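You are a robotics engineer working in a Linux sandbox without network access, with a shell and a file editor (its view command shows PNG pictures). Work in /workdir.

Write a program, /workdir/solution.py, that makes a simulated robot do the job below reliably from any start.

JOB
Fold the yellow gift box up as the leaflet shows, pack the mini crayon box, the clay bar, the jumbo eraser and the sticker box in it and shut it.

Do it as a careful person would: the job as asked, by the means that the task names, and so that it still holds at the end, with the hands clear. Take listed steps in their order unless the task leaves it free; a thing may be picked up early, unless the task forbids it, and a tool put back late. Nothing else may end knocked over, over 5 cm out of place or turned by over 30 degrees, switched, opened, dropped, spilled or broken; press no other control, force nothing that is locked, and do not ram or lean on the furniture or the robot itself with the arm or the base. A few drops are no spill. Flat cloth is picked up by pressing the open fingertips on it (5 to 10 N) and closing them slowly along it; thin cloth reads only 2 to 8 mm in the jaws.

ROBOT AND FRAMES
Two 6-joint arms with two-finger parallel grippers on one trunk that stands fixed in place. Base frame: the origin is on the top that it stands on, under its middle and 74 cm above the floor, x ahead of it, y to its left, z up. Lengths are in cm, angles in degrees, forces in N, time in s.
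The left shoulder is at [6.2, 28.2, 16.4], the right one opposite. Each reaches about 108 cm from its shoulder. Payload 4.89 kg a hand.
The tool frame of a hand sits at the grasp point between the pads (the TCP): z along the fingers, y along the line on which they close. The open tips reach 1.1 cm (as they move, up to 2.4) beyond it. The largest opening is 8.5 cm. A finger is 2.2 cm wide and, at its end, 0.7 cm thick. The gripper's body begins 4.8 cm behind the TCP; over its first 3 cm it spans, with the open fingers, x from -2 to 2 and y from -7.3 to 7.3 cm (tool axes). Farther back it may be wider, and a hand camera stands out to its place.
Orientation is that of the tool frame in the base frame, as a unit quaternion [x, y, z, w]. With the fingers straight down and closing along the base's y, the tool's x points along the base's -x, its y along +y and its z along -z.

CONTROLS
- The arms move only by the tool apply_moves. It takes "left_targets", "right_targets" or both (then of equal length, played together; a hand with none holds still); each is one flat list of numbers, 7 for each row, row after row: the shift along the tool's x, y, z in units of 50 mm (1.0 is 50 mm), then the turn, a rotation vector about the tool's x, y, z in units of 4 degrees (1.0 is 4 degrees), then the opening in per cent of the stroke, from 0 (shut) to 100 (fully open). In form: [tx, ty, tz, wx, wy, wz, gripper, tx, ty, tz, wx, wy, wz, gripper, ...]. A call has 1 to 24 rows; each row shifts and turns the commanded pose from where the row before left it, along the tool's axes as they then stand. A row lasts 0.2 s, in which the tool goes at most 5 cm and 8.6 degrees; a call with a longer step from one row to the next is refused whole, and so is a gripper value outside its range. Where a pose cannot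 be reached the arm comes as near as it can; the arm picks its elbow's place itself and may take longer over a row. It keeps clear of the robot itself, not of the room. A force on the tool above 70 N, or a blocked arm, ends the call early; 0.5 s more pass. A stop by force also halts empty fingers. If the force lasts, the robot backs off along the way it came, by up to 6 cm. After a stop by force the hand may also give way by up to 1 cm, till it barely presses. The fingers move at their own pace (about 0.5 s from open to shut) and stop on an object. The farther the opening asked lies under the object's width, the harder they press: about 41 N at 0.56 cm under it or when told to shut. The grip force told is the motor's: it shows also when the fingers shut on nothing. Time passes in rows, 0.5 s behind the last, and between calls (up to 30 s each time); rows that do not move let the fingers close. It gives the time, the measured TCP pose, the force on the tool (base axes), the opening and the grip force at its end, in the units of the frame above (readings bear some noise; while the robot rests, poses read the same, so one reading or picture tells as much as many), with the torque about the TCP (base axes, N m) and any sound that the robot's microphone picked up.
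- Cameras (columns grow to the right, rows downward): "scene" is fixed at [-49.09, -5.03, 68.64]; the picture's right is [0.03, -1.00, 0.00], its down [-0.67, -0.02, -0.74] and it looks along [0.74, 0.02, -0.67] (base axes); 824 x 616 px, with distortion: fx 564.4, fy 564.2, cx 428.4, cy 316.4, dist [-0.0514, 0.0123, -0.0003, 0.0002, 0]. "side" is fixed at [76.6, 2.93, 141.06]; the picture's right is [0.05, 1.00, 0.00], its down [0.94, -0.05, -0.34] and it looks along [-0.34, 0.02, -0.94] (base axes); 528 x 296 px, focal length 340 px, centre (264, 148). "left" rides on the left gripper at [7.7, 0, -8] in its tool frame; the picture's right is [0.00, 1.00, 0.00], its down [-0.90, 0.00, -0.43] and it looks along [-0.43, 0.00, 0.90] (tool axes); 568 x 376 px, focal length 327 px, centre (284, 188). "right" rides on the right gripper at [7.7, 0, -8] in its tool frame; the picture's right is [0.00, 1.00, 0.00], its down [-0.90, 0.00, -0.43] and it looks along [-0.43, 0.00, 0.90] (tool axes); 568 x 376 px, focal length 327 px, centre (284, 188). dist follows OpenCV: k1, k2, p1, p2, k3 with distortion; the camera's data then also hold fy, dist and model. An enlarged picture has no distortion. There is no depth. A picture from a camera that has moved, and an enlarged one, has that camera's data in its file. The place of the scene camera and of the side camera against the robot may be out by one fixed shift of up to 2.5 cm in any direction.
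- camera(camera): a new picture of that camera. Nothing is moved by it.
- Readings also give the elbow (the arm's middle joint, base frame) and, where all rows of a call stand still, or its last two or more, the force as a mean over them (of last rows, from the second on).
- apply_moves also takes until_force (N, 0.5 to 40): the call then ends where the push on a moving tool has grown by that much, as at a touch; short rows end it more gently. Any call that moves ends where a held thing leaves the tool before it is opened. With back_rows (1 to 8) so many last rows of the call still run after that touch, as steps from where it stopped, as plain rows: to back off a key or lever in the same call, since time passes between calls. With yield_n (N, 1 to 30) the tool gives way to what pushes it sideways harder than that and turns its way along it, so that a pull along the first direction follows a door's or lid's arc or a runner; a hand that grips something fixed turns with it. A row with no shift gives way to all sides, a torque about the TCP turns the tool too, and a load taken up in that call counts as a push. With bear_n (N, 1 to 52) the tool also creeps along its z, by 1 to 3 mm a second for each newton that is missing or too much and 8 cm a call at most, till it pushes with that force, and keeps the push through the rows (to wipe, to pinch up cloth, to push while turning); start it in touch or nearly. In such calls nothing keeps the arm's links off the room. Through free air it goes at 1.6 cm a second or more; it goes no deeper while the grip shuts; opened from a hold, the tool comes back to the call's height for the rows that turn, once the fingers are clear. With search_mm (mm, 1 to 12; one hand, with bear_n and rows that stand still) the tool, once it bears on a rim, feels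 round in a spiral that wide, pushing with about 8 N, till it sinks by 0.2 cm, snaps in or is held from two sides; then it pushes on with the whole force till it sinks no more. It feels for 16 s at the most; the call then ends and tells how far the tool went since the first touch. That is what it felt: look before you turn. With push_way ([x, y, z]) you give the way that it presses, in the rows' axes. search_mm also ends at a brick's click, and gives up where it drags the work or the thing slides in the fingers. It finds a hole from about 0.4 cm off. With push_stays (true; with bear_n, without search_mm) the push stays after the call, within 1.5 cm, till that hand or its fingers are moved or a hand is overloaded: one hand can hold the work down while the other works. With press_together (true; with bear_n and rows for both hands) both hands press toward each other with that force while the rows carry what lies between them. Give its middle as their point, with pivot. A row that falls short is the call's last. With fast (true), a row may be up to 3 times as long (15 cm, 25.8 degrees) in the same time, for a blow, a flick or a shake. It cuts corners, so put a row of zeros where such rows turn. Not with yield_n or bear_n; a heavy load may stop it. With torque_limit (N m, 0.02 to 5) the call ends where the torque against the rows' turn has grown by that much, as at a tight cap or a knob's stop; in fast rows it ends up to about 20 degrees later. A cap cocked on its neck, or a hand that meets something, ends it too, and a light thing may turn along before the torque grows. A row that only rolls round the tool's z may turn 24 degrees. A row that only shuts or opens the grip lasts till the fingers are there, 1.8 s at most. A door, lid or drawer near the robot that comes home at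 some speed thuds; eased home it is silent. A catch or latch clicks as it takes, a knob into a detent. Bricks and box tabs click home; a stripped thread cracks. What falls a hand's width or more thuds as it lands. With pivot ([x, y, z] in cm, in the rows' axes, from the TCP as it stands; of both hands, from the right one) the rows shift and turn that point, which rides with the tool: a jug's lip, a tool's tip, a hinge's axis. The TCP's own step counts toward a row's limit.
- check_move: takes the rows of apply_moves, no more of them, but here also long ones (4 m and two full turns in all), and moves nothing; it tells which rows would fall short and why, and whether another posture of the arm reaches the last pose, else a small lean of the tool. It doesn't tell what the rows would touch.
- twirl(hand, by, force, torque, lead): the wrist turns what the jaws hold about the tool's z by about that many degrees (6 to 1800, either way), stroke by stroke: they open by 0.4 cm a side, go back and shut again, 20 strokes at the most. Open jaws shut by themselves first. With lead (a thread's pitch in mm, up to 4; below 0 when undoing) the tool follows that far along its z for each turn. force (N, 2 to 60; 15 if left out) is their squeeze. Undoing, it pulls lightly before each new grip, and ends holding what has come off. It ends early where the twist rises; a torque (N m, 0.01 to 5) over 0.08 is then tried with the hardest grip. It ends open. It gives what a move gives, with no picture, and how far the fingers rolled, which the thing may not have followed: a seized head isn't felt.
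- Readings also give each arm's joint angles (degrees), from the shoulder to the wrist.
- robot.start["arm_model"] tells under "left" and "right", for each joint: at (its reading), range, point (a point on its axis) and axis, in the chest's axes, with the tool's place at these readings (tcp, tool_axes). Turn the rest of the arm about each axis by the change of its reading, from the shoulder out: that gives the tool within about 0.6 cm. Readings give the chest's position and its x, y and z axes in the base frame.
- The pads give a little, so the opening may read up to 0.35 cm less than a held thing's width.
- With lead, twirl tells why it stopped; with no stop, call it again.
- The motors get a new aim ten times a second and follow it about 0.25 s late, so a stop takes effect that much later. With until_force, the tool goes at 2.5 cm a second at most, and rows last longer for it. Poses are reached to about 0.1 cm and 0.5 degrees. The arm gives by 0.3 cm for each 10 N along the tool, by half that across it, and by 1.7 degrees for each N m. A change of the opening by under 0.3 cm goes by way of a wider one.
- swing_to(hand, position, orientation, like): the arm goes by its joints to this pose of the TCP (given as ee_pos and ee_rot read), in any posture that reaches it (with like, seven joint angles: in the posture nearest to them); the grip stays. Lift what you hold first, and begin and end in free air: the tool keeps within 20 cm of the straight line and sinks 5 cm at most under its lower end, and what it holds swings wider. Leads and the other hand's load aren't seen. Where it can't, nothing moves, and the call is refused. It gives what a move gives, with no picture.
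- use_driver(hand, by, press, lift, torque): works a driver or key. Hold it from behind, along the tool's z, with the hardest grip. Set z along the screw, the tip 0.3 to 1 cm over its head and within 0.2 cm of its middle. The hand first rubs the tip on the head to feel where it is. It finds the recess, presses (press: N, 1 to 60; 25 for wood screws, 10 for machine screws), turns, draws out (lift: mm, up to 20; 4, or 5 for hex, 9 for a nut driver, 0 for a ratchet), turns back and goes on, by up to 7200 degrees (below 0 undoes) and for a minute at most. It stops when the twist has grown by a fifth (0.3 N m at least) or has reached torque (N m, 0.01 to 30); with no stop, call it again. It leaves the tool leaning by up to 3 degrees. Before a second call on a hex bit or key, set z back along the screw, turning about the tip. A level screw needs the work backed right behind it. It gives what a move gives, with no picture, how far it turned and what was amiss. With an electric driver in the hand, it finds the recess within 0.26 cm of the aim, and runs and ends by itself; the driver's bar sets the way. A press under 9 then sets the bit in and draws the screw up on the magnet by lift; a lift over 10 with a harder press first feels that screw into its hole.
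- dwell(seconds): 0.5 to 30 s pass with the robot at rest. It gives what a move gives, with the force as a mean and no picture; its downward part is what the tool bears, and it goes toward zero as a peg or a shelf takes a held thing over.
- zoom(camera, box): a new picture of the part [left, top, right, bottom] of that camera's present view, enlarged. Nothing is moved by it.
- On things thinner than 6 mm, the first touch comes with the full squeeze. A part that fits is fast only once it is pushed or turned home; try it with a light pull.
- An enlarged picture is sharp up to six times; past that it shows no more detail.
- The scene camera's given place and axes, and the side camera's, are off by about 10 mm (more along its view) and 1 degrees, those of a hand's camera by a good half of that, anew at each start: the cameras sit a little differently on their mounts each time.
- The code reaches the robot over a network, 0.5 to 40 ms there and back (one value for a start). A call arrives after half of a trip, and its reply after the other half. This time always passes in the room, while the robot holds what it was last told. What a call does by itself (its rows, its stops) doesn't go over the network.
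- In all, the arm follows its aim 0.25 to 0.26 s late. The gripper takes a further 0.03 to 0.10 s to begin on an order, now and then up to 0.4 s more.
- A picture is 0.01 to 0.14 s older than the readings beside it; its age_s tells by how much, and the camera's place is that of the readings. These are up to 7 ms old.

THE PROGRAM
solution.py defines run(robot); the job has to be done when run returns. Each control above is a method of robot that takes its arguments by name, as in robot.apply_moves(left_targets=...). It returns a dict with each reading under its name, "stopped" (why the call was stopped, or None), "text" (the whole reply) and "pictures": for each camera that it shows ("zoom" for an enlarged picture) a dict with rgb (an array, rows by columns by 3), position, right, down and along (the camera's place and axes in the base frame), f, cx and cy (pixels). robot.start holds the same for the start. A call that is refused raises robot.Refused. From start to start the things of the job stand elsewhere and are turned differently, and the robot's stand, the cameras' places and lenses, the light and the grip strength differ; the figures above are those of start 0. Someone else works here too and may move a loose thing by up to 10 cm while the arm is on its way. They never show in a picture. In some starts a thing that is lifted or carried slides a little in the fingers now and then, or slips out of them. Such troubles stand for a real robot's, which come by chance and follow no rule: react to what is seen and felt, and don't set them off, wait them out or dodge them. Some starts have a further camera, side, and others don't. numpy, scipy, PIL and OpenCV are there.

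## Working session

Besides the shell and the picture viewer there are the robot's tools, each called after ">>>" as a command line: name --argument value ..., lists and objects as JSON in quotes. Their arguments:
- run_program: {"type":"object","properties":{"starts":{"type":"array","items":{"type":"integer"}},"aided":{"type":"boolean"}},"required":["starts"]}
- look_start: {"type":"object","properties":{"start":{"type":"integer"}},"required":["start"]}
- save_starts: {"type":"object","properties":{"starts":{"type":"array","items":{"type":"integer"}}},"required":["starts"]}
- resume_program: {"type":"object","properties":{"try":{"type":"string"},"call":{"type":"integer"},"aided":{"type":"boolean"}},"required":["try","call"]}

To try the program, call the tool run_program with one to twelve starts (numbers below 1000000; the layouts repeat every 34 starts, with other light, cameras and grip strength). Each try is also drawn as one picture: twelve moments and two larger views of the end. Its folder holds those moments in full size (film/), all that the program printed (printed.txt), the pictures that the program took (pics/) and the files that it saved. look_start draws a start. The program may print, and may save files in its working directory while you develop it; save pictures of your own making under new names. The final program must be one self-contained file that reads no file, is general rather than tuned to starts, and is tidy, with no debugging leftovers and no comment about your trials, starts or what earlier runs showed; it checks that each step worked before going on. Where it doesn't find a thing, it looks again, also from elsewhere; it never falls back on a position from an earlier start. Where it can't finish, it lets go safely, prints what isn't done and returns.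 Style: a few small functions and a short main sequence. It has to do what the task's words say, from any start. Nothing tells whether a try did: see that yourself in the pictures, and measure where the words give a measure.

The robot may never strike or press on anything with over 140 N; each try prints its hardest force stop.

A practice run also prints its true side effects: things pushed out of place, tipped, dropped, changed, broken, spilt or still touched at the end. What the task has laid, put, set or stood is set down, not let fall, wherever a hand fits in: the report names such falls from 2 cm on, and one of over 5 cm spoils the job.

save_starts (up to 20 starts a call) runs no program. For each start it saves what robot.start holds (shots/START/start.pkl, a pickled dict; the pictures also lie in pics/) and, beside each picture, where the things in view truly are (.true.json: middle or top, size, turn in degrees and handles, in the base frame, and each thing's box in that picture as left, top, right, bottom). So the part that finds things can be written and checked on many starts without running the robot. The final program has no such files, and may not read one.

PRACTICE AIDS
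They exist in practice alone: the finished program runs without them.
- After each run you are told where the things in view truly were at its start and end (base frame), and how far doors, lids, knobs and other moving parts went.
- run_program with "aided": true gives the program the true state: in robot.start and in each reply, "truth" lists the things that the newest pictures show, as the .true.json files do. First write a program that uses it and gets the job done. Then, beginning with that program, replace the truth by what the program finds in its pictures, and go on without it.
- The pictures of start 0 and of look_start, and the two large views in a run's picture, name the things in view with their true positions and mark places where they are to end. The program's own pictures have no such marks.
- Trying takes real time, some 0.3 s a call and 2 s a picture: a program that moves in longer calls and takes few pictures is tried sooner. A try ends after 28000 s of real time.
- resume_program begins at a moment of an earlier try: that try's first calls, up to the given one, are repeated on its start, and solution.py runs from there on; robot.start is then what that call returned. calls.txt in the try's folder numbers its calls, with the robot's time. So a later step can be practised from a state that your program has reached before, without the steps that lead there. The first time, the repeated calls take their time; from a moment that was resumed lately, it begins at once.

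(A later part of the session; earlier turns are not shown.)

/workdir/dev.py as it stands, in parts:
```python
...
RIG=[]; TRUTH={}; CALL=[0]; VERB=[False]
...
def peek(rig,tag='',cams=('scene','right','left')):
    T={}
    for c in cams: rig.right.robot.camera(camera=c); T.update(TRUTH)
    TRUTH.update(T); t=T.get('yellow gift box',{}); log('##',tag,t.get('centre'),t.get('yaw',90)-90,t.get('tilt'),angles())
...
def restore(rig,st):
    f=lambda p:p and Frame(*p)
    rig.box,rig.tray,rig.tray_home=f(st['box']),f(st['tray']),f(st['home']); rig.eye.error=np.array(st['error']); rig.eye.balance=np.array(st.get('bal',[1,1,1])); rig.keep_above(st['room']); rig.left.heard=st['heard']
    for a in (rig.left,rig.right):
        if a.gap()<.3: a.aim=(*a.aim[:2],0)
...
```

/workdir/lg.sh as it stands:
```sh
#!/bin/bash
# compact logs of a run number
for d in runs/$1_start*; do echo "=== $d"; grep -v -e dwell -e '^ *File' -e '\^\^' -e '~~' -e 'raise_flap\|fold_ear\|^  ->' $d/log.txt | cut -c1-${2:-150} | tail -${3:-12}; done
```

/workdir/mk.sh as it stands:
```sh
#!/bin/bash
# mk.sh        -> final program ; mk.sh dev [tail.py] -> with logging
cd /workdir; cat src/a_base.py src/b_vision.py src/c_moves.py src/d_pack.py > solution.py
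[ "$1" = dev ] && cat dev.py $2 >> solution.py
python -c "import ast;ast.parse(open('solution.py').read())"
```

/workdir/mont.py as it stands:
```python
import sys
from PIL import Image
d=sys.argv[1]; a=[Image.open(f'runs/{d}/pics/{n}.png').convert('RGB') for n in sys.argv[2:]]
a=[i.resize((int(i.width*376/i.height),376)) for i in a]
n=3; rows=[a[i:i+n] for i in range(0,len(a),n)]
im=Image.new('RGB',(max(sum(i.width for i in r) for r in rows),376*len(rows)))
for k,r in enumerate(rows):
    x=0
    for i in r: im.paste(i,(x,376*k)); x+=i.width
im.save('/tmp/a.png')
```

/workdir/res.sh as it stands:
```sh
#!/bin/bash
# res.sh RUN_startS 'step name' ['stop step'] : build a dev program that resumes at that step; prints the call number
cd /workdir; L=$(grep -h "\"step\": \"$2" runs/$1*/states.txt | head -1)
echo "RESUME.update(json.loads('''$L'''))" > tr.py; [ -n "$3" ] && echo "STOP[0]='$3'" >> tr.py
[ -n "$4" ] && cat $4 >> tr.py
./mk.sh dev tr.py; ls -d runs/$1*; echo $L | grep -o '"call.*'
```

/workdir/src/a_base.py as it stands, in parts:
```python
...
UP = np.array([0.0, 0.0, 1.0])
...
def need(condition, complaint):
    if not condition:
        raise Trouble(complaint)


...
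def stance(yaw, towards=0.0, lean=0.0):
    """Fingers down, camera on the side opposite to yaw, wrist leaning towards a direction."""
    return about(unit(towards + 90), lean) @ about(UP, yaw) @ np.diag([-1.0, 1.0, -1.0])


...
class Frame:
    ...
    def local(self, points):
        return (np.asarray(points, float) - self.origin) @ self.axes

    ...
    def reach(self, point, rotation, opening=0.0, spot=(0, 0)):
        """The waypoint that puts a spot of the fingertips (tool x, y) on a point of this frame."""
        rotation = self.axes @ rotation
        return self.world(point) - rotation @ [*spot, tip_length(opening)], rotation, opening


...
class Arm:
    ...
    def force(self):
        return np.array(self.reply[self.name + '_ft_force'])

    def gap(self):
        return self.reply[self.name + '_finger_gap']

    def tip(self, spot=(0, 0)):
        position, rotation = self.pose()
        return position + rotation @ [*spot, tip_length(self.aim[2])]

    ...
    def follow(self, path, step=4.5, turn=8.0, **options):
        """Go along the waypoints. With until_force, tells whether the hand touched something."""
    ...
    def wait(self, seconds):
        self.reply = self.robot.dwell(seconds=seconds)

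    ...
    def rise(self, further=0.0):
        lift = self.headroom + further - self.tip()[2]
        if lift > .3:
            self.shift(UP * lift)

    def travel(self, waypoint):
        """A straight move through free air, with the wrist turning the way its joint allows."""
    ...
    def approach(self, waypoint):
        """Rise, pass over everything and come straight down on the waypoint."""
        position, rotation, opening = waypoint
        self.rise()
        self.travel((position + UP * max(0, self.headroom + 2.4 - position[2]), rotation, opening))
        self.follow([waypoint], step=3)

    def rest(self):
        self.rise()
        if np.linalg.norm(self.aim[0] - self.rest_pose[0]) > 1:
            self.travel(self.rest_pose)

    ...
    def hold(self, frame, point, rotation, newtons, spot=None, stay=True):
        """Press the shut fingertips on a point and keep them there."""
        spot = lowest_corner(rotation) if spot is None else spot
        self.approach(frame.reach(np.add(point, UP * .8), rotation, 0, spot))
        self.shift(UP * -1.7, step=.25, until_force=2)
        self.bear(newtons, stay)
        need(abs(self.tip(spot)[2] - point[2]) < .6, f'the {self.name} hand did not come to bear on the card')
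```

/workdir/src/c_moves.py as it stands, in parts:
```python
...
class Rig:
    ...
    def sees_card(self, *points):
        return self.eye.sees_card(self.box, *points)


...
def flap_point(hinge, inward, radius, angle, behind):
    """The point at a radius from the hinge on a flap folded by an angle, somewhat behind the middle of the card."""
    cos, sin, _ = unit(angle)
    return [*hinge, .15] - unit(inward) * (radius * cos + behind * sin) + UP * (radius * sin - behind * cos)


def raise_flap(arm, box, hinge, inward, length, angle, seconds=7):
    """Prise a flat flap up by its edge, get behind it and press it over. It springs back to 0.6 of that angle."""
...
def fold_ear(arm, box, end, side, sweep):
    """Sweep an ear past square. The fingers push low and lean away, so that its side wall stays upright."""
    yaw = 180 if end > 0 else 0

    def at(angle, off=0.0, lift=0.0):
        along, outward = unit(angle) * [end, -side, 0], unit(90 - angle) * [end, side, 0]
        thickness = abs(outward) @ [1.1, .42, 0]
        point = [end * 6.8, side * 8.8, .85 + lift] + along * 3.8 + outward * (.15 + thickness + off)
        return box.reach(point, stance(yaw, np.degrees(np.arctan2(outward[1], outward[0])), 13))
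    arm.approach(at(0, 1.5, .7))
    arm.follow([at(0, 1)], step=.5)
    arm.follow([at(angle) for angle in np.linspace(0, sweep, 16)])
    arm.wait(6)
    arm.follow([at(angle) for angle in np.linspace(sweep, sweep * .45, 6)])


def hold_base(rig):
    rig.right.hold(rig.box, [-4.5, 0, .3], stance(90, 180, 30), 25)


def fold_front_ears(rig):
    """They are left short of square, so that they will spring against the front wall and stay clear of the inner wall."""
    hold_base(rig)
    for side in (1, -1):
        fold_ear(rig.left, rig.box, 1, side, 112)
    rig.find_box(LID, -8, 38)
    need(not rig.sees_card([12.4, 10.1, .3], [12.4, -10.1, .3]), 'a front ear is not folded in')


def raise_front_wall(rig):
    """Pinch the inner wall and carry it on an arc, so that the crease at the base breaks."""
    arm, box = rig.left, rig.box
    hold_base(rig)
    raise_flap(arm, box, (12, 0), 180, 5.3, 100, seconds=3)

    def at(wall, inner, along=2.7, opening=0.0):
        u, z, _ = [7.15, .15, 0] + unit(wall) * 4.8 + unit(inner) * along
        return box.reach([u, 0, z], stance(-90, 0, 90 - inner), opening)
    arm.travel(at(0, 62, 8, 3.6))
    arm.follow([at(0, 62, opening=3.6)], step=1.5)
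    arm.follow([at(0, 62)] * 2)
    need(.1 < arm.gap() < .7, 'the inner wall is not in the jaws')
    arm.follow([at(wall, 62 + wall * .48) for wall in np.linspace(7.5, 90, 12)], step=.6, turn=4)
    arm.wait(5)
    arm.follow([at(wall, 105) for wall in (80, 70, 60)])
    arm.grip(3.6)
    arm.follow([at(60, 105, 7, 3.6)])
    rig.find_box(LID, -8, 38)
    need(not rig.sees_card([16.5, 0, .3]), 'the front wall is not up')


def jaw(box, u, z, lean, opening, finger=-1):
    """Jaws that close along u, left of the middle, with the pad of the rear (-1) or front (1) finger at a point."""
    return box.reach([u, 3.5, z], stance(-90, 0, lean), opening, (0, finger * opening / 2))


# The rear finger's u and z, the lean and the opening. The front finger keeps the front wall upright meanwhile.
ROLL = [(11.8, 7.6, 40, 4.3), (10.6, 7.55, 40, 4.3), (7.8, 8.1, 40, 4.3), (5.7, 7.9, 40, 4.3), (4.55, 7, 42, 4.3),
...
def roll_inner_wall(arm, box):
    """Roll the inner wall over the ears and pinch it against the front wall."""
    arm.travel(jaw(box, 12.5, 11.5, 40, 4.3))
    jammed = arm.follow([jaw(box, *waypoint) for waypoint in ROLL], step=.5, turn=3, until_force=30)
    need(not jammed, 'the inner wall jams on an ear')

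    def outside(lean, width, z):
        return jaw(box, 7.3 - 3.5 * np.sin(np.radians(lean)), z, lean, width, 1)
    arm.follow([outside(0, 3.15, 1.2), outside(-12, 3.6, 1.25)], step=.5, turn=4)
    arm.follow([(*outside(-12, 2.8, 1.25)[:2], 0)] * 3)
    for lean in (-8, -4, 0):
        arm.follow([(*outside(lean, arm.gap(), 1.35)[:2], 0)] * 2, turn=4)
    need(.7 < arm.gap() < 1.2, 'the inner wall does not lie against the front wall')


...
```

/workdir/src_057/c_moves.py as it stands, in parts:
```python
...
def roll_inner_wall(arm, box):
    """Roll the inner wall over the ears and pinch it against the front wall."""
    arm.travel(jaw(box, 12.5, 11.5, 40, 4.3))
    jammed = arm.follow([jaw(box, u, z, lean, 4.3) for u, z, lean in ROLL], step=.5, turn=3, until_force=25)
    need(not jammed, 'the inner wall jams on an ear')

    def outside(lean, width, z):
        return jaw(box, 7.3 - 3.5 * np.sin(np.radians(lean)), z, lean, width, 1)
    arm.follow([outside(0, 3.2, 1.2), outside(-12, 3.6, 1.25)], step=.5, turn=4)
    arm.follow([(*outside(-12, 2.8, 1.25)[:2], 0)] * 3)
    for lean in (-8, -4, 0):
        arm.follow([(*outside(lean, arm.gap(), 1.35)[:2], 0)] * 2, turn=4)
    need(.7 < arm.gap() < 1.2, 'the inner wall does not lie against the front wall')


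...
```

```bash
cd /workdir && python mont.py 059_start121 204_left 206_left 208_left 210_left; cat runs/059*/moves.txt | cut -c1-130
```

```text
163 t280 r 5 tip [-3.97 -0.17  9.35] F [ 0.6 -0.4  0.2] gap 0.0 
164 t281 r 3 tip [-4.27  0.28  1.43] F [ 0.  -0.2  0.7] gap 0.0 
165 t283 r 7 tip [-4.17  0.21  0.5 ] F [0.4 0.1 0.6] gap 0.0 stopped in row 5 (right hand): the force on the tool changed by as mu
166 t284 r 4 tip [-4.15  0.22  0.34] F [-4.4 -3.1 24.5] gap 0.0 
167 t286 l 6 tip [14.01  3.53 10.23] F [-0.3  1.2  0.3] gap 4.3 
168 t288 l 9 tip [13.53  3.42  6.15] F [ 1.1  0.6 -0.6] gap 4.3 
169 t289 l 3 tip [12.29  3.6   6.23] F [ 1.3  0.2 -0.3] gap 4.3 
170 t291 l 6 tip [9.48 3.39 6.68] F [ 0.5  0.4 -0.1] gap 4.3 
172 t292 l 5 tip [7.42 3.49 6.45] F [ 1.4 -0.8  0.3] gap 4.3 
174 t294 l 4 tip [6.12 3.48 5.58] F [0.6 0.7 4.4] gap 4.35 
176 t295 l 3 tip [5.86 3.5  5.  ] F [-5.1  0.7 21.1] gap 4.21 
178 t296 l 5 tip [5.73 3.52 4.91] F [2.5 0.6 1.7] gap 3.85 stopped in row 4 (left hand): the held thing left the tool; the command
```

View /tmp/a.png

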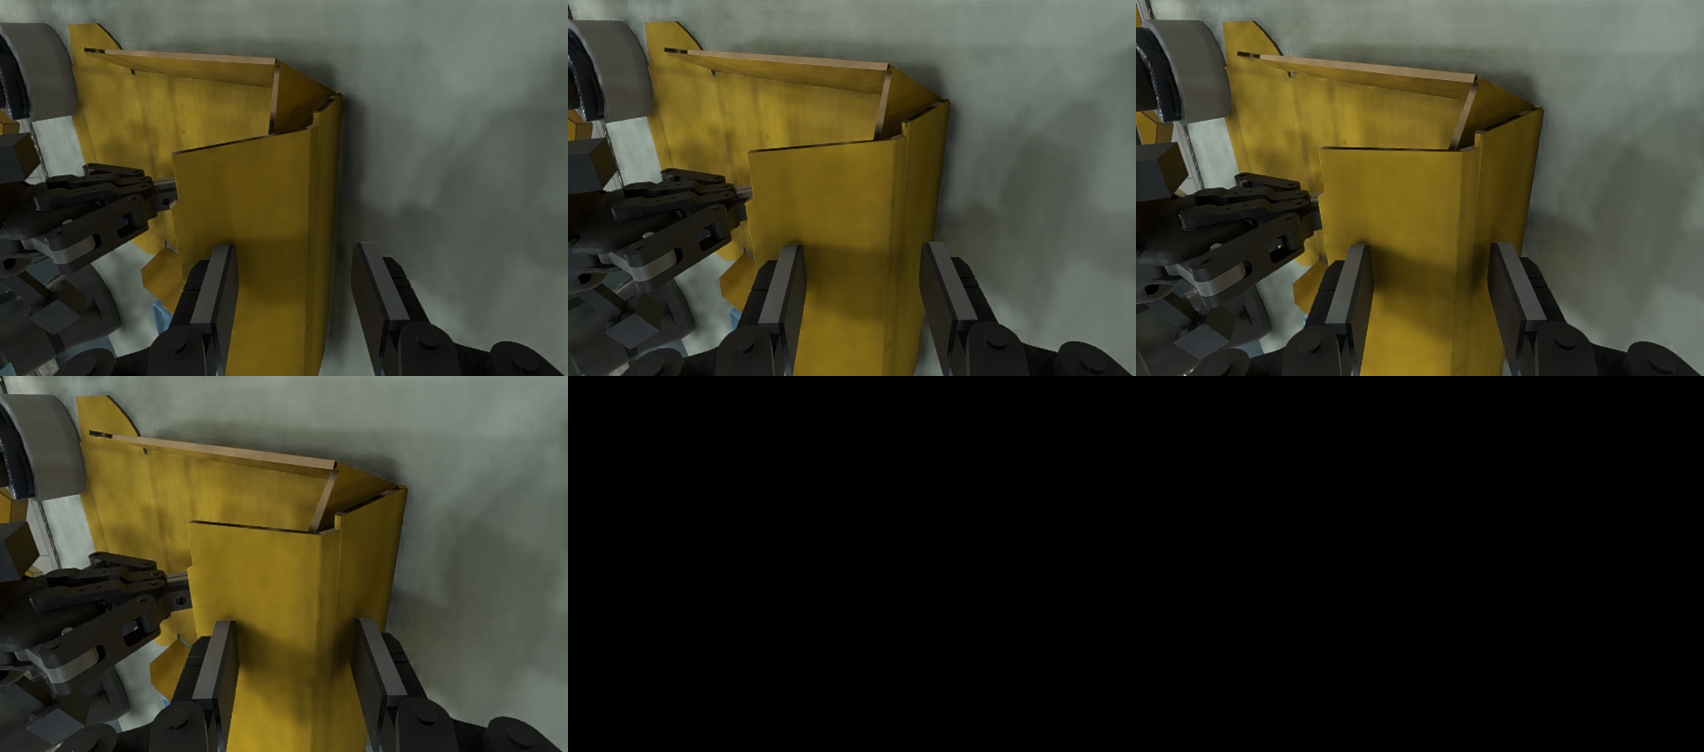

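```bash
cd /workdir && cat > t_roll.py <<'E'
def trial(rig):
    CALL[0]=RESUME['call']; restore(rig,RESUME); arm,box=rig.left,rig.box
    hold_base(rig)
    arm.travel(jaw(box, 12.5, 11.5, 40, 4.3))
    def go(*ws,**k):
        r=arm.follow([jaw(box,*w,4.3) for w in ws],step=.5,turn=3,**k)
        peek(rig,f'{ws[-1]} {r} {box.local(arm.tip((0,-2.15)))} {arm.force()@box.axes}',('left',)); return r
    go((11.8, 7.6, 40), (10.6, 7.55, 40), (7.8, 8.1, 40), (5.7, 7.9, 40))
    for i in range(5):
        if not go((4.3,6.9,40),(4.1,5.5,36),until_force=4): break
        go((4.6,7.6,40))
    if go((3.9, 3.8, 25),until_force=30): return
    if go((4.4, 2.2, 10), (4.5, 1.4, 3),until_force=30): return
E
./res.sh 058_start121 'lock the inner' '' t_roll.py
```

```text
runs/058_start121
"call": 162}
```

>>> resume_program --try "runs/058_start121" --call 162 --aided true

```text
start 121: the program ran to its end; ended at 304 s after 29 calls; force stops 0; side effects: kit tray was pushed out of place; kit box is still touched; kit box inner is still touched; picture: runs/060_start121/film.png
truly, at the start (base frame, cm): yellow gift box middle [21.2, 7.2, 0.2], turned 100.0 degrees; mini crayon box middle [57.4, -4.0, 1.3], turned -68.0 degrees; yellow gift box inside top [21.0, 7.1, 0.3], turned 100.0 degrees; clay bar middle [60.8, -12.3, 1.3], turned -68.0 degrees; jumbo eraser middle [50.2, -6.9, 1.2], turned -68.0 degrees; sticker box middle [53.7, -15.2, 1.3], turned -68.0 degrees; blue goods tray middle [55.6, -9.5, 0.6], turned -68.0 degrees; yellow gift box inner wall middle [35.9, 9.9, 0.2], turned to 0.0 degrees (shut 90.0, open 0.0); yellow gift box wall top middle [33.3, 9.4, 0.2], turned to -0.0 degrees (shut 90.0, open 0.0); yellow gift box front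 wall middle [30.6, 8.9, 0.2], turned to -0.0 degrees (shut 90.0, open 0.0); yellow gift box right front ear middle [28.8, 19.8, 0.2], turned to -0.0 degrees (shut 90.0, open 0.0); yellow gift box left front ear middle [32.8, -1.9, 0.2], turned to -0.0 degrees (shut 90.0, open 0.0)
truly, at the end (base frame, cm): yellow gift box middle [30.4, 5.7, 0.1], turned 115.0 degrees; mini crayon box middle [35.7, -19.4, 1.3], turned -67.0 degrees; yellow gift box inside top [30.3, 5.6, 0.3], turned 115.0 degrees; clay bar middle [39.1, -27.7, 1.3], turned -67.0 degrees; jumbo eraser middle [28.6, -22.3, 1.2], turned -67.0 degrees; sticker box middle [32.0, -30.6, 1.3], turned -67.0 degrees; yellow gift box wall top middle [37.1, 8.8, 5.3], turned to 15.2 degrees (shut 90.0, open 0.0); yellow gift box inner wall middle [35.0, 7.8, 6.3], turned to 60.8 degrees (shut 90.0, open 0.0); yellow gift box right front ear middle [34.0, 14.3, 3.2], turned to 89.8 degrees (shut 90.0, open 0.0); yellow gift box back wall middle [21.7, 1.7, 0.1], turned to 0.2 degrees (shut 90.0, open 0.0); yellow gift box front wall middle [37.1, 8.7, 2.6], turned to 86.8 degrees (shut 90.0, open 0.0); yellow gift box right back ear middle [17.9, 10.2, 2.5], turned to -1.2 degrees (shut 90.0, open 0.0); yellow gift box right side middle [26.6, 14.1, 2.5], turned to 76.6 degrees (shut 90.0, open 0.0); yellow gift box left back ear middle [25.6, -6.7, 2.5], turned to -1.1 degrees (shut 90.0, open 0.0); yellow gift box left front ear middle [39.3, 2.7, 3.2], turned to 89.9 degrees (shut 90.0, open 0.0); yellow gift box left side middle [34.2, -2.7, 2.5], turned to 76.6 degrees (shut 90.0, open 0.0)
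truly, parts that move: yellow gift box inner wall turns from 90 (shut) to 0 (open) degrees: 0 at the start, 0 to 60.8 on the way, 60.8 at the end; yellow gift box wall top turns from 90 (shut) to 0 (open) degrees: -0 at the start, -0 to 15.2 on the way, 15.2 at the end; yellow gift box front wall turns from 90 (shut) to 0 (open) degrees: -0 at the start, -0 to 87.2 on the way, 86.8 at the end; yellow gift box right front ear turns from 90 (shut) to 0 (open) degrees: -0 at the start, -0 to 94.4 on the way, 89.8 at the end; yellow gift box left front ear turns from 90 (shut) to 0 (open) degrees: -0 at the start, -0 to 94.4 on the way, 89.9 at the end; yellow gift box right back ear turns from 90 (shut) to 0 (open) degrees: -1.3 at the start, -1.3 to -1.2 on the way, -1.2 at the end; yellow gift box right side turns from 90 (shut) to 0 (open) degrees: 68.8 at the start, 68.2 to 76.6 on the way, 76.6 at the end; yellow gift box back wall turns from 90 (shut) to 0 (open) degrees: 0.1 at the start, 0 to 0.2 on the way, 0.2 at the end
partial trial ended
```

```bash
cd /workdir; cat runs/060*/log.txt | cut -c1-200
```

```text
## (5.7, 7.9, 40) False [5.74 3.37 7.91] [ 2.13  0.55 -0.3 ] [30.4, 5.7, 0.1] 25.0 0 F=82 I=41 Lfe=87 Ls=68 Rfe=86 Rs=68 T=12
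## (4.1, 5.5, 36) True [4.74 3.42 7.23] [1.66 1.43 2.3 ] [30.4, 5.7, 0.1] 25.0 0 F=87 I=50 Lfe=94 Ls=71 Rfe=94 Rs=71 T=14
## (4.6, 7.6, 40) False [4.61 3.43 7.57] [ 0.63 -0.3   1.  ] [30.4, 5.7, 0.1] 25.0 0 F=86 I=47 Lfe=93 Ls=71 Rfe=93 Rs=71 T=14
## (4.1, 5.5, 36) True [4.25 3.51 6.98] [-0.03 -0.76  2.8 ] [30.4, 5.7, 0.1] 25.0 0 F=87 I=56 Lfe=94 Ls=73 Rfe=94 Rs=73 T=14
## (4.6, 7.6, 40) False [4.66 3.56 7.54] [ 1.31 -0.5   2.2 ] [30.4, 5.7, 0.1] 25.0 0 F=85 I=48 Lfe=89 Ls=74 Rfe=89 Rs=74 T=14
## (4.1, 5.5, 36) True [4.36 3.58 7.07] [0.29 1.08 2.2 ] [30.4, 5.7, 0.1] 25.0 0 F=86 I=56 Lfe=90 Ls=75 Rfe=90 Rs=75 T=14
## (4.6, 7.6, 40) False [4.57 3.43 7.53] [0.21 0.45 1.  ] [30.4, 5.7, 0.1] 25.0 0 F=85 I=50 Lfe=88 Ls=75 Rfe=88 Rs=75 T=14
## (4.1, 5.5, 36) True [4.41 3.47 7.17] [ 0.91 -0.65  2.5 ] [30.4, 5.7, 0.1] 25.0 0 F=86 I=55 Lfe=89 Ls=75 Rfe=89 Rs=75 T=14
## (4.6, 7.6, 40) False [4.59 3.56 7.56] [ 1.09 -0.51  1.4 ] [30.4, 5.7, 0.1] 25.0 0 F=85 I=49 Lfe=88 Ls=75 Rfe=88 Rs=75 T=14
## (4.1, 5.5, 36) True [4.38 3.54 7.03] [ 0.99 -0.24  2.2 ] [30.4, 5.7, 0.1] 25.0 0 F=85 I=58 Lfe=88 Ls=76 Rfe=88 Rs=76 T=14
## (4.6, 7.6, 40) False [4.63 3.52 7.49] [0.75 0.42 1.1 ] [30.4, 5.7, 0.1] 25.0 0 F=84 I=50 Lfe=88 Ls=76 Rfe=88 Rs=76 T=14
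## (3.9, 3.8, 25) True [4.14 3.49 6.19] [-0.33  0.71  2.2 ] [30.4, 5.7, 0.1] 25.0 0 F=87 I=61 Lfe=90 Ls=77 Rfe=90 Rs=77 T=15
```

```bash
cd /workdir && for r in 019 020 021 022; do echo == $r; grep -v '^ *$' runs/${r}_start0/printed.txt | cut -c1-170 | tail -22; done
```

```text
== 019
at [23.7 21.   0. ] 21.0
at [26.7  7.5  0. ] 13.0
at [24.4 13.1  0. ] 37.0
at [26.3  7.4  0. ] 34.0
at [23.6 10.1  0. ] 45.0
T 77.2
edge -0.47 [ -0.17 -13.87   0.  ] True
lift F [ 0.15 -0.28 -0.4 ]
fold F [-0.07  0.07  0.1 ] [ 0.04 -0.19 -0.25]
## s1 ([26.0, 7.2, 0.2], 44.0, 0) 
edge -0.6 [-1.09 14.   -0.01] True
lift F [-0.44  0.7  -0.3 ]
fold F [-0.2  -0.64 -0.2 ] [-0.04  0.06  0.  ]
## s2 ([25.9, 7.2, 0.2], 44.0, 0) 
== 020
table 0.0 [-0.06 -0.35 -0.1 ] bias [ 0.    0.   -0.03] [ -0.04 -14.16   0.06] [ 0.08 -0.35  0.2 ]
edge -0.61 [ -0.03 -14.01   0.  ] [-0.5   0.49 -0.5 ] True
lift F [ 0.08 -0.35  0.  ]
fold F [ 0.08 -0.35  0.  ] [-0.08 -0.04  0.  ]
## s1 ([26.0, 7.1, 0.2], 44.0, 0) 
!! left t120 ['stopped in row 3 (left hand): the force on the tool passed its limit at 70 N (the readings are from after the stop); the commanded pose is now the measured
table -0.0 [-0.7 -0.3  0. ] bias [-0.   -0.    0.04] [-0.98 14.12  0.25] [ 0.08 -0.35 -0.5 ]
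edge 0.35 [-1.   13.05  0.14] [-0.57  0.27  0.3 ] True
lift F [-0.93  0.62 -0.4 ]
fold F [-0.2  -0.78  0.5 ] [0.07 0.13 0.01]
## s2 ([26.5, 6.6, 0.2], 43.0, 0) 
== 021
right (15, 2.5):+0.27,-0.19 (15, 2.0):+0.27,-0.13 (15, 1.8):+0.27,-0.14 (15, 1.7):+0.27,-0.12 (14.9, 1.7):+0.24,-0.14 (14.8, 1.7):+0.25,-0.15 (14.6, 1.7):+0.27,-0.21 (14.
left (15, 2.5):-0.06,+0.03 (15, 2.0):-0.05,+0.05 (15, 1.8):-0.04,+0.05 (15, 1.7):-0.04,+0.02 (14.9, 1.7):+0.05,+0.03 (14.8, 1.7):-0.06,+0.04 (14.6, 1.7):+0.03,+0.03 (14.3
== 022
edge 0.01 [ -0.01 -13.82   0.16] [ -0.   -13.39   0.03] [ 0.44 -5.15 -0.2 ] 0.3
lift F [ 0.91 -3.24  0.5 ] 0.48
fold F [-1.46 -5.26  7.8 ] [ 0.04 -0.34  0.15]
## s1 ([26.0, 7.1, 0.2], 43.0, 0) Ls=71
edge 0.01 [-0.87 13.86  0.15] [-1.05 13.39  0.13] [ 3.42 10.46  2.8 ] 0.3
lift F [-1.37  5.35  6.2 ] 0.31
fold F [2.33 8.17 5.5 ] [-0.07  0.12  0.23]
## s2 ([26.0, 7.2, 0.2], 44.0, 0) Ls=71 Rs=71
```

```bash
cd /workdir; cat > t_side.py <<'E'
def trial(rig):
    CALL[0]=RESUME['call']; restore(rig,RESUME); box=rig.box; side=-1
    holder, arm = (rig.left, rig.right)[::-side]
    rig.right.rest()
    holder.hold(rig.box, [0, -2 * side, .3], stance(180, 90, 25), 25)
    raise_flap(arm, rig.box, (-.5, side * 8.65), -90 * side, 4.75, 137); peek(rig,'137/7',('right',))
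    def at(r,fold,lift=0): return box.reach(flap_point((-.5,side*8.65),-90*side,r,fold,.17)+UP*lift,stance(-90*side),0,(-1.1,0))
    for ang,sec in ((137,30),(144,6),(151,6),(158,6)):
        arm.approach(at(3.65,55)); arm.follow([at(3.65,f) for f in np.linspace(60,ang,10)]); peek(rig,f'hold {ang} {arm.force()@box.axes}',('right',))
        arm.wait(sec); peek(rig,f'held {ang} {arm.force()@box.axes}',('right',))
        arm.follow([at(3.65,f) for f in np.linspace(ang,55,6)]); arm.rise(); peek(rig,f'rest {ang}/{sec}',('right',))
E
./res.sh 058_start121 'raise the right side' '' t_side.py
```

```text
runs/058_start121
"call": 66}
```

>>> resume_program --try "runs/058_start121" --call 66 --aided true

```text
start 121: the program ran to its end; ended at 209 s after 53 calls; force stops 0; side effects: kit tray was pushed out of place; kit box is still touched; picture: runs/061_start121/film.png
truly, at the start (base frame, cm): yellow gift box middle [21.2, 7.2, 0.2], turned 100.0 degrees; mini crayon box middle [57.4, -4.0, 1.3], turned -68.0 degrees; yellow gift box inside top [21.0, 7.1, 0.3], turned 100.0 degrees; clay bar middle [60.8, -12.3, 1.3], turned -68.0 degrees; jumbo eraser middle [50.2, -6.9, 1.2], turned -68.0 degrees; sticker box middle [53.7, -15.2, 1.3], turned -68.0 degrees; blue goods tray middle [55.6, -9.5, 0.6], turned -68.0 degrees; yellow gift box inner wall middle [35.9, 9.9, 0.2], turned to 0.0 degrees (shut 90.0, open 0.0); yellow gift box wall top middle [33.3, 9.4, 0.2], turned to -0.0 degrees (shut 90.0, open 0.0); yellow gift box front wall middle [30.6, 8.9, 0.2], turned to -0.0 degrees (shut 90.0, open 0.0); yellow gift box right front ear middle [28.8, 19.8, 0.2], turned to -0.0 degrees (shut 90.0, open 0.0); yellow gift box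 left front ear middle [32.8, -1.9, 0.2], turned to -0.0 degrees (shut 90.0, open 0.0)
truly, at the end (base frame, cm): yellow gift box middle [30.5, 5.8, 0.2], turned 115.0 degrees; mini crayon box middle [35.7, -19.4, 1.3], turned -67.0 degrees; yellow gift box inside top [30.3, 5.7, 0.3], turned 115.0 degrees; clay bar middle [39.1, -27.7, 1.3], turned -67.0 degrees; jumbo eraser middle [28.6, -22.3, 1.2], turned -67.0 degrees; sticker box middle [32.0, -30.6, 1.3], turned -67.0 degrees; yellow gift box right side middle [25.8, 15.8, 0.2], turned to 0.4 degrees (shut 90.0, open 0.0); yellow gift box left side middle [34.1, -2.1, 2.6], turned to 90.4 degrees (shut 90.0, open 0.0); yellow gift box back wall middle [21.8, 1.7, 0.2], turned to 0.1 degrees (shut 90.0, open 0.0); yellow gift box front wall middle [39.2, 9.8, 0.2], turned to 0.0 degrees (shut 90.0, open 0.0); yellow gift box left back ear middle [26.2, -7.0, 2.6], turned to -25.2 degrees (shut 90.0, open 0.0); yellow gift box right back ear middle [17.2, 11.8, 0.2], turned to 0.3 degrees (shut 90.0, open 0.0); yellow gift box wall top middle [41.6, 10.9, 0.2], turned to -0.0 degrees (shut 90.0, open 0.0); yellow gift box right front ear middle [34.7, 19.9, 0.2], turned to 0.0 degrees (shut 90.0, open 0.0); yellow gift box left front ear middle [43.2, 0.8, 2.6], turned to -25.2 degrees (shut 90.0, open 0.0); yellow gift box inner wall middle [44.1, 12.1, 0.2], turned to -0.0 degrees (shut 90.0, open 0.0)
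truly, parts that move: yellow gift box inner wall turns from 90 (shut) to 0 (open) degrees: 0 at the start, 0 to 0 on the way, -0 at the end; yellow gift box wall top turns from 90 (shut) to 0 (open) degrees: -0 at the start, -0 to -0 on the way, -0 at the end; yellow gift box front wall turns from 90 (shut) to 0 (open) degrees: -0 at the start, -0 to 0.2 on the way, 0 at the end; yellow gift box right front ear turns from 90 (shut) to 0 (open) degrees: -0 at the start, -0 to -0 on the way, 0 at the end; yellow gift box left front ear turns from 90 (shut) to 0 (open) degrees: -0 at the start, -50.8 to -0 on the way, -25.2 at the end; yellow gift box left side turns from 90 (shut) to 0 (open) degrees: 0 at the start, 0 to 152.4 on the way, 90.4 at the end; yellow gift box left back ear turns from 90 (shut) to 0 (open) degrees: 0 at the start, -50.7 to 0.4 on the way, -25.2 at the end; yellow gift box back wall turns from 90 (shut) to 0 (open) degrees: -0 at the start, -0 to 0.1 on the way, 0.1 at the end
partial trial ended
```

```bash
cd /workdir; cat runs/061*/log.txt | cut -c1-200
```

```text
raise_flap @ 71 134s
  dwell 80 [-2.5, 5.4, 24.5] [2.6, -3.4, 2.4]
## 137/7 [30.4, 5.8, 0.2] 25.0 0 Ls=79
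## hold 137 [ 2.31 -1.43  1.7 ] [30.4, 5.8, 0.2] 25.0 0 Ls=134
  dwell 88 [-2.1, 4.2, 23.2] [1.1, -2.1, 2.1]
## held 137 [ 0.09 -2.37  2.1 ] [30.5, 5.8, 0.2] 25.0 0 Ls=135
## rest 137/30 [30.5, 5.8, 0.2] 25.0 0 Ls=80
## hold 144 [-2.59 -4.53  7.9 ] [30.5, 5.8, 0.1] 25.0 0 Lbe=-8 Lfe=-8 Ls=139
  dwell 97 [-2.6, 3.0, 24.0] [-0.7, -4.7, 6.2]
## held 144 [-2.65 -3.95  6.2 ] [30.5, 5.8, 0.1] 25.0 0 Lbe=-13 Lfe=-13 Ls=141
## rest 144/6 [30.5, 5.8, 0.2] 25.0 0 Ls=84
## hold 151 [ -1.22 -10.05  10.6 ] [30.5, 5.8, 0.1] 25.0 0 Lbe=-15 Lfe=-15 Ls=143
  dwell 106 [-1.9, 3.4, 22.8] [3.2, -6.6, 7.4]
## held 151 [ 0.06 -7.33  7.4 ] [30.5, 5.8, 0.1] 25.0 0 Lbe=-27 Lfe=-27 Ls=146
## rest 151/6 [30.5, 5.8, 0.2] 25.0 0 Lbe=-11 Lfe=-11 Ls=87
## hold 158 [-3.23 -7.98 15.7 ] [30.5, 5.8, 0.1] 25.0 0 Lbe=-27 Lfe=-28 Ls=147
  dwell 115 [-2.7, 2.9, 23.4] [0.3, -5.3, 7.0]
## held 158 [-2.   -4.92  7.  ] [30.5, 5.8, 0.1] 25.0 0 Lbe=-51 Lfe=-51 Ls=152
## rest 158/6 [30.5, 5.8, 0.2] 25.0 0 Lbe=-25 Lfe=-25 Ls=90
```

```bash
cd /workdir && python - <<'E'
p='src/c_moves.py'; s=open(p).read()
old=s[s.index("# The rear finger's u and z"):s.index('    def outside(lean, width, z):')]
new='''# The rear finger's u and z, and the lean. The front finger brings the front wall upright meanwhile.
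ROLL = [(11.8, 7.6, 40), (10.6, 7.55, 40), (7.8, 8.1, 40), (5.7, 7.9, 40), (4.4, 6.9, 41), (4, 5.5, 35),
        (3.9, 3.8, 27), (4.4, 2.2, 10), (4.5, 1.4, 3)]


def roll_inner_wall(arm, box):
    """Roll the inner wall over the ears and pinch it against the front wall."""
    arm.travel(jaw(box, 12.5, 11.5, 40, 4.3))
    jammed = arm.follow([jaw(box, *waypoint, 4.3) for waypoint in ROLL], step=.5, turn=3, until_force=30)
    need(not jammed, 'the inner wall jams on an ear')

'''
s=s.replace(old,new).replace("outside(0, 3.15, 1.2), outside","outside(0, 3.2, 1.2), outside")
s=s.replace("-90 * side, 4.75, 137)","-90 * side, 4.75, 149)").replace("1, side, 112)","1, side, 136)")
s=s.replace('''    arm.approach(at(0, 1.5, .7))
    arm.follow([at(0, 1)], step=.5)
    arm.follow([at(angle) for angle in np.linspace(0, sweep, 16)])''','''    arm.approach(at(-10, 1.3, .7))
    arm.follow([at(-10, .8)], step=.5)
    arm.follow([at(angle) for angle in np.linspace(0, sweep, 16)])''')
open(p,'w').write(s)
E
cat > t_roll.py <<'E'
def roll_inner_wall(arm, box):
    rig=RIG[0]
    arm.travel(jaw(box, 12.5, 11.5, 40, 4.3))
    for w in ROLL:
        j=arm.follow([jaw(box,*w,4.3)],step=.5,turn=3,until_force=30)
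        if w[0]<10: peek(rig,f'{w} {j} {arm.force()@box.axes} {arm.gap()}',('left',))
        need(not j,'jam')
    def outside(lean, width, z):
        return jaw(box, 7.3 - 3.5 * np.sin(np.radians(lean)), z, lean, width, 1)
    arm.follow([outside(0, 3.2, 1.2), outside(-12, 3.6, 1.25)], step=.5, turn=4); peek(rig,f'out {arm.force()@box.axes} {arm.gap()}',('left',))
    arm.follow([(*outside(-12, 2.8, 1.25)[:2], 0)] * 3); peek(rig,f'shut {arm.force()@box.axes} {arm.gap()}',('left',))
    for lean in (-8, -4, 0):
        arm.follow([(*outside(lean, arm.gap(), 1.35)[:2], 0)] * 2, turn=4); peek(rig,f'{lean} {arm.force()@box.axes} {arm.gap()}',('left',))
    need(.7 < arm.gap() < 1.2, 'the inner wall does not lie against the front wall')
E
./res.sh 058_start121 'raise the right side' 'fold in the back ears' t_roll.py
```

```text
runs/058_start121
"call": 66}
```

>>> resume_program --try "runs/058_start121" --call 66 --aided true

```text
start 121: the program ran to its end; ended at 339 s after 152 calls; force stops 0; side effects: kit tray was pushed out of place; picture: runs/062_start121/film.png
truly, at the start (base frame, cm): yellow gift box middle [21.2, 7.2, 0.2], turned 100.0 degrees; mini crayon box middle [57.4, -4.0, 1.3], turned -68.0 degrees; yellow gift box inside top [21.0, 7.1, 0.3], turned 100.0 degrees; clay bar middle [60.8, -12.3, 1.3], turned -68.0 degrees; jumbo eraser middle [50.2, -6.9, 1.2], turned -68.0 degrees; sticker box middle [53.7, -15.2, 1.3], turned -68.0 degrees; blue goods tray middle [55.6, -9.5, 0.6], turned -68.0 degrees; yellow gift box inner wall middle [35.9, 9.9, 0.2], turned to 0.0 degrees (shut 90.0, open 0.0); yellow gift box wall top middle [33.3, 9.4, 0.2], turned to -0.0 degrees (shut 90.0, open 0.0); yellow gift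 box front wall middle [30.6, 8.9, 0.2], turned to -0.0 degrees (shut 90.0, open 0.0); yellow gift box right front ear middle [28.8, 19.8, 0.2], turned to -0.0 degrees (shut 90.0, open 0.0); yellow gift box left front ear middle [32.8, -1.9, 0.2], turned to -0.0 degrees (shut 90.0, open 0.0)
truly, at the end (base frame, cm): yellow gift box middle [30.3, 5.5, 0.2], turned 116.0 degrees; mini crayon box middle [35.7, -19.4, 1.3], turned -67.0 degrees; yellow gift box inside top [30.2, 5.5, 0.3], turned 116.0 degrees; clay bar middle [39.1, -27.7, 1.3], turned -67.0 degrees; jumbo eraser middle [28.6, -22.3, 1.2], turned -67.0 degrees; sticker box middle [32.0, -30.6, 1.3], turned -67.0 degrees; yellow gift box right front ear middle [34.0, 13.7, 2.6], turned to 89.6 degrees (shut 90.0, open 0.0); yellow gift box right back ear middle [17.8, 9.8, 2.6], turned to -11.2 degrees (shut 90.0, open 0.0); yellow gift box right side middle [26.6, 13.4, 2.6], turned to 88.8 degrees (shut 90.0, open 0.0); yellow gift box wall top middle [36.5, 8.5, 5.0], turned to 82.5 degrees (shut 90.0, open 0.0); yellow gift box front wall middle [36.8, 8.6, 2.6], turned to 89.4 degrees (shut 90.0, open 0.0); yellow gift box back wall middle [21.7, 1.4, 0.2], turned to -0.4 degrees (shut 90.0, open 0.0); yellow gift box inner wall middle [36.2, 8.3, 2.7], turned to 96.5 degrees (shut 90.0, open 0.0); yellow gift box left back ear middle [25.7, -6.8, 2.6], turned to -8.7 degrees (shut 90.0, open 0.0); yellow gift box left side middle [34.1, -2.3, 2.6], turned to 88.8 degrees (shut 90.0, open 0.0); yellow gift box lid middle [13.5, -2.5, 0.2], turned to 0.3 degrees (shut 90.0, open 0.0)
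truly, parts that move: yellow gift box inner wall turns from 90 (shut) to 0 (open) degrees: 0 at the start, 0 to 122.6 on the way, 96.5 at the end; yellow gift box wall top turns from 90 (shut) to 0 (open) degrees: -0 at the start, -0 to 82.5 on the way, 82.5 at the end; yellow gift box front wall turns from 90 (shut) to 0 (open) degrees: -0 at the start, -0.1 to 90.9 on the way, 89.4 at the end; yellow gift box right front ear turns from 90 (shut) to 0 (open) degrees: -0 at the start, -26.6 to 139.7 on the way, 89.6 at the end; yellow gift box left front ear turns from 90 (shut) to 0 (open) degrees: -0 at the start, -22.9 to 136.5 on the way, 89.6 at the end; yellow gift box back wall turns from 90 (shut) to 0 (open) degrees: 0 at the start, -1 to 0.3 on the way, -0.4 at the end; yellow gift box right side turns from 90 (shut) to 0 (open) degrees: 0.4 at the start, 0 to 145.7 on the way, 88.8 at the end; yellow gift box right back ear turns from 90 (shut) to 0 (open) degrees: 0.3 at the start, -26.6 to 0.3 on the way, -11.2 at the end
partial trial ended
```

```bash
cd /workdir; ./lg.sh 062 190 70 | sed 's/\[[0-9. ,-]*\] [0-9.-]* 0 //'
```

```text
=== runs/062_start121
* raise the right side wall @ 66 0s
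 find 87 box [30.32  5.9  25.2 ] err [-0.03  0.13] 0.2 Lbe=-9 Ls=85 
 sees [-0.14]  Lbe=-9 Ls=85
* raise the left side wall @ 87 61s
 find 113 box [30.44  5.76 25.3 ] err [-0.03  0.08] 0.3 Lbe=-9 Ls=85 Rbe=-11 Rfe=-11 Rs=86 
 sees [-0.14]  Lbe=-9 Ls=85 Rbe=-11 Rfe=-11 Rs=86
* fold in the front ears @ 113 118s
 find 137 lid [30.34  5.82 25.4 ] err [-0.    0.14] 0.4 Lbe=-9 Ls=83 Rbe=-11 Rfe=82 Rs=83 
 sees [-0.15 -0.15]  Lbe=-9 Ls=83 Rbe=-11 Rfe=82 Rs=83
* raise the front wall @ 137 166s
 find 166 lid [30.15  5.72 25.06] err [-0.09  0.17] 1.1 F=50 I=32 Lbe=-9 Ls=80 Rbe=-11 Rfe=82 Rs=82 T=10 
 sees [-0.04]  F=50 I=32 Lbe=-9 Ls=80 Rbe=-11 Rfe=82 Rs=82 T=10
* lock the inner wall @ 166 219s
## (7.8, 8.1, 40) False [ 0.31 -0.04  0.7 ] 4.26 F=72 I=36 Lbe=-9 Lfe=85 Ls=79 Rbe=-11 Rfe=86 Rs=81 T=11
## (5.7, 7.9, 40) False [1.07 0.16 1.4 ] 4.26 F=83 I=41 Lbe=-9 Lfe=88 Ls=79 Rbe=-11 Rfe=88 Rs=81 T=13
## (4.4, 6.9, 41) False [ 1.36 -0.64  1.6 ] 4.26 F=89 I=51 Lbe=-9 Lfe=90 Ls=79 Rbe=-11 Rfe=90 Rs=81 T=16
## (4, 5.5, 35) False [-0.34 -4.04  4.3 ] 4.32 F=89 I=71 Lbe=-9 Lfe=91 Ls=79 Rbe=-11 Rfe=90 Rs=81 T=22
## (3.9, 3.8, 27) False [ 2.74  6.34 25.1 ] 4.48 F=91 I=91 Lbe=-9 Lfe=92 Ls=80 Rbe=-11 Rfe=93 Rs=81 T=15
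## (4.4, 2.2, 10) False [-6.81  3.62 36.7 ] 4.57 F=91 I=104 Lbe=-9 Lfe=92 Ls=83 Rbe=-11 Rfe=92 Rs=83 T=24
## (4.5, 1.4, 3) False [-21.95   0.99  28.7 ] 4.84 F=89 I=108 Lbe=-9 Lfe=89 Ls=84 Rbe=-11 Rfe=89 Rs=84 T=32
## out [ 8.66  2.24 18.5 ] 4.23 F=91 I=114 Lbe=-9 Lfe=91 Ls=87 Rbe=-11 Rfe=91 Rs=87 T=47
## shut [17.91  2.66 12.6 ] 1.74 F=91 I=123 Lbe=-9 Lfe=90 Ls=88 Rbe=-11 Rfe=90 Rs=88 T=56
## -8 [5.92 1.32 6.6 ] 1.31 F=91 I=122 Lbe=-9 Lfe=90 Ls=88 Rbe=-11 Rfe=90 Rs=88 T=58
## -4 [4.26 2.98 1.9 ] 1.06 F=91 I=121 Lbe=-9 Lfe=90 Ls=88 Rbe=-11 Rfe=90 Rs=88 T=58
## 0 [ 5.58 -1.28 -0.7 ] 0.93 F=91 I=121 Lbe=-9 Lfe=90 Ls=88 Rbe=-11 Rfe=90 Rs=88 T=59
  !! 209 t329 ['heard: click, click']
 find 218 lid [30.25  5.65 26.15] err [0.02 0.16] 0.1 F=89 I=96 Lbe=-9 Ls=89 Rbe=-11 Rfe=90 Rs=89 T=82 
 sees [-0.13]  F=89 I=96 Lbe=-9 Ls=89 Rbe=-11 Rfe=90 Rs=89 T=82
```

```bash
cd /workdir && python - <<'E'
p='src/c_moves.py'; s=open(p).read()
s=s.replace("-90 * side, 4.75, 149)","-90 * side, 4.75, 151)").replace("1, side, 136)","1, side, 138)").replace("turn=3, until_force=30)","turn=3, until_force=40)")
s=s.replace('''    """Pinch the inner wall and carry it on an arc, so that the crease at the base breaks."""
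    arm, box = rig.left, rig.box
''','''    """Pinch the inner wall and carry it on an arc, so that the crease at the base breaks."""
    arm, box = rig.left, rig.box
    if rig.sees_card([10, -7.2, 8.5], [9, -7.3, 7.5]):
        return
''')
s=s.replace('''    arm.wait(5)
    arm.follow([at(wall, 105)''','''    arm.wait(5)
    need(arm.gap() > .1, 'the inner wall has left the jaws')
    arm.follow([at(wall, 105)''')
s=s.replace('''    need(not rig.sees_card([16.5, 0, .3]), 'the front wall is not up')
''','')
open(p,'w').write(s)
E
./mk.sh dev
```

```text
(no output)
```

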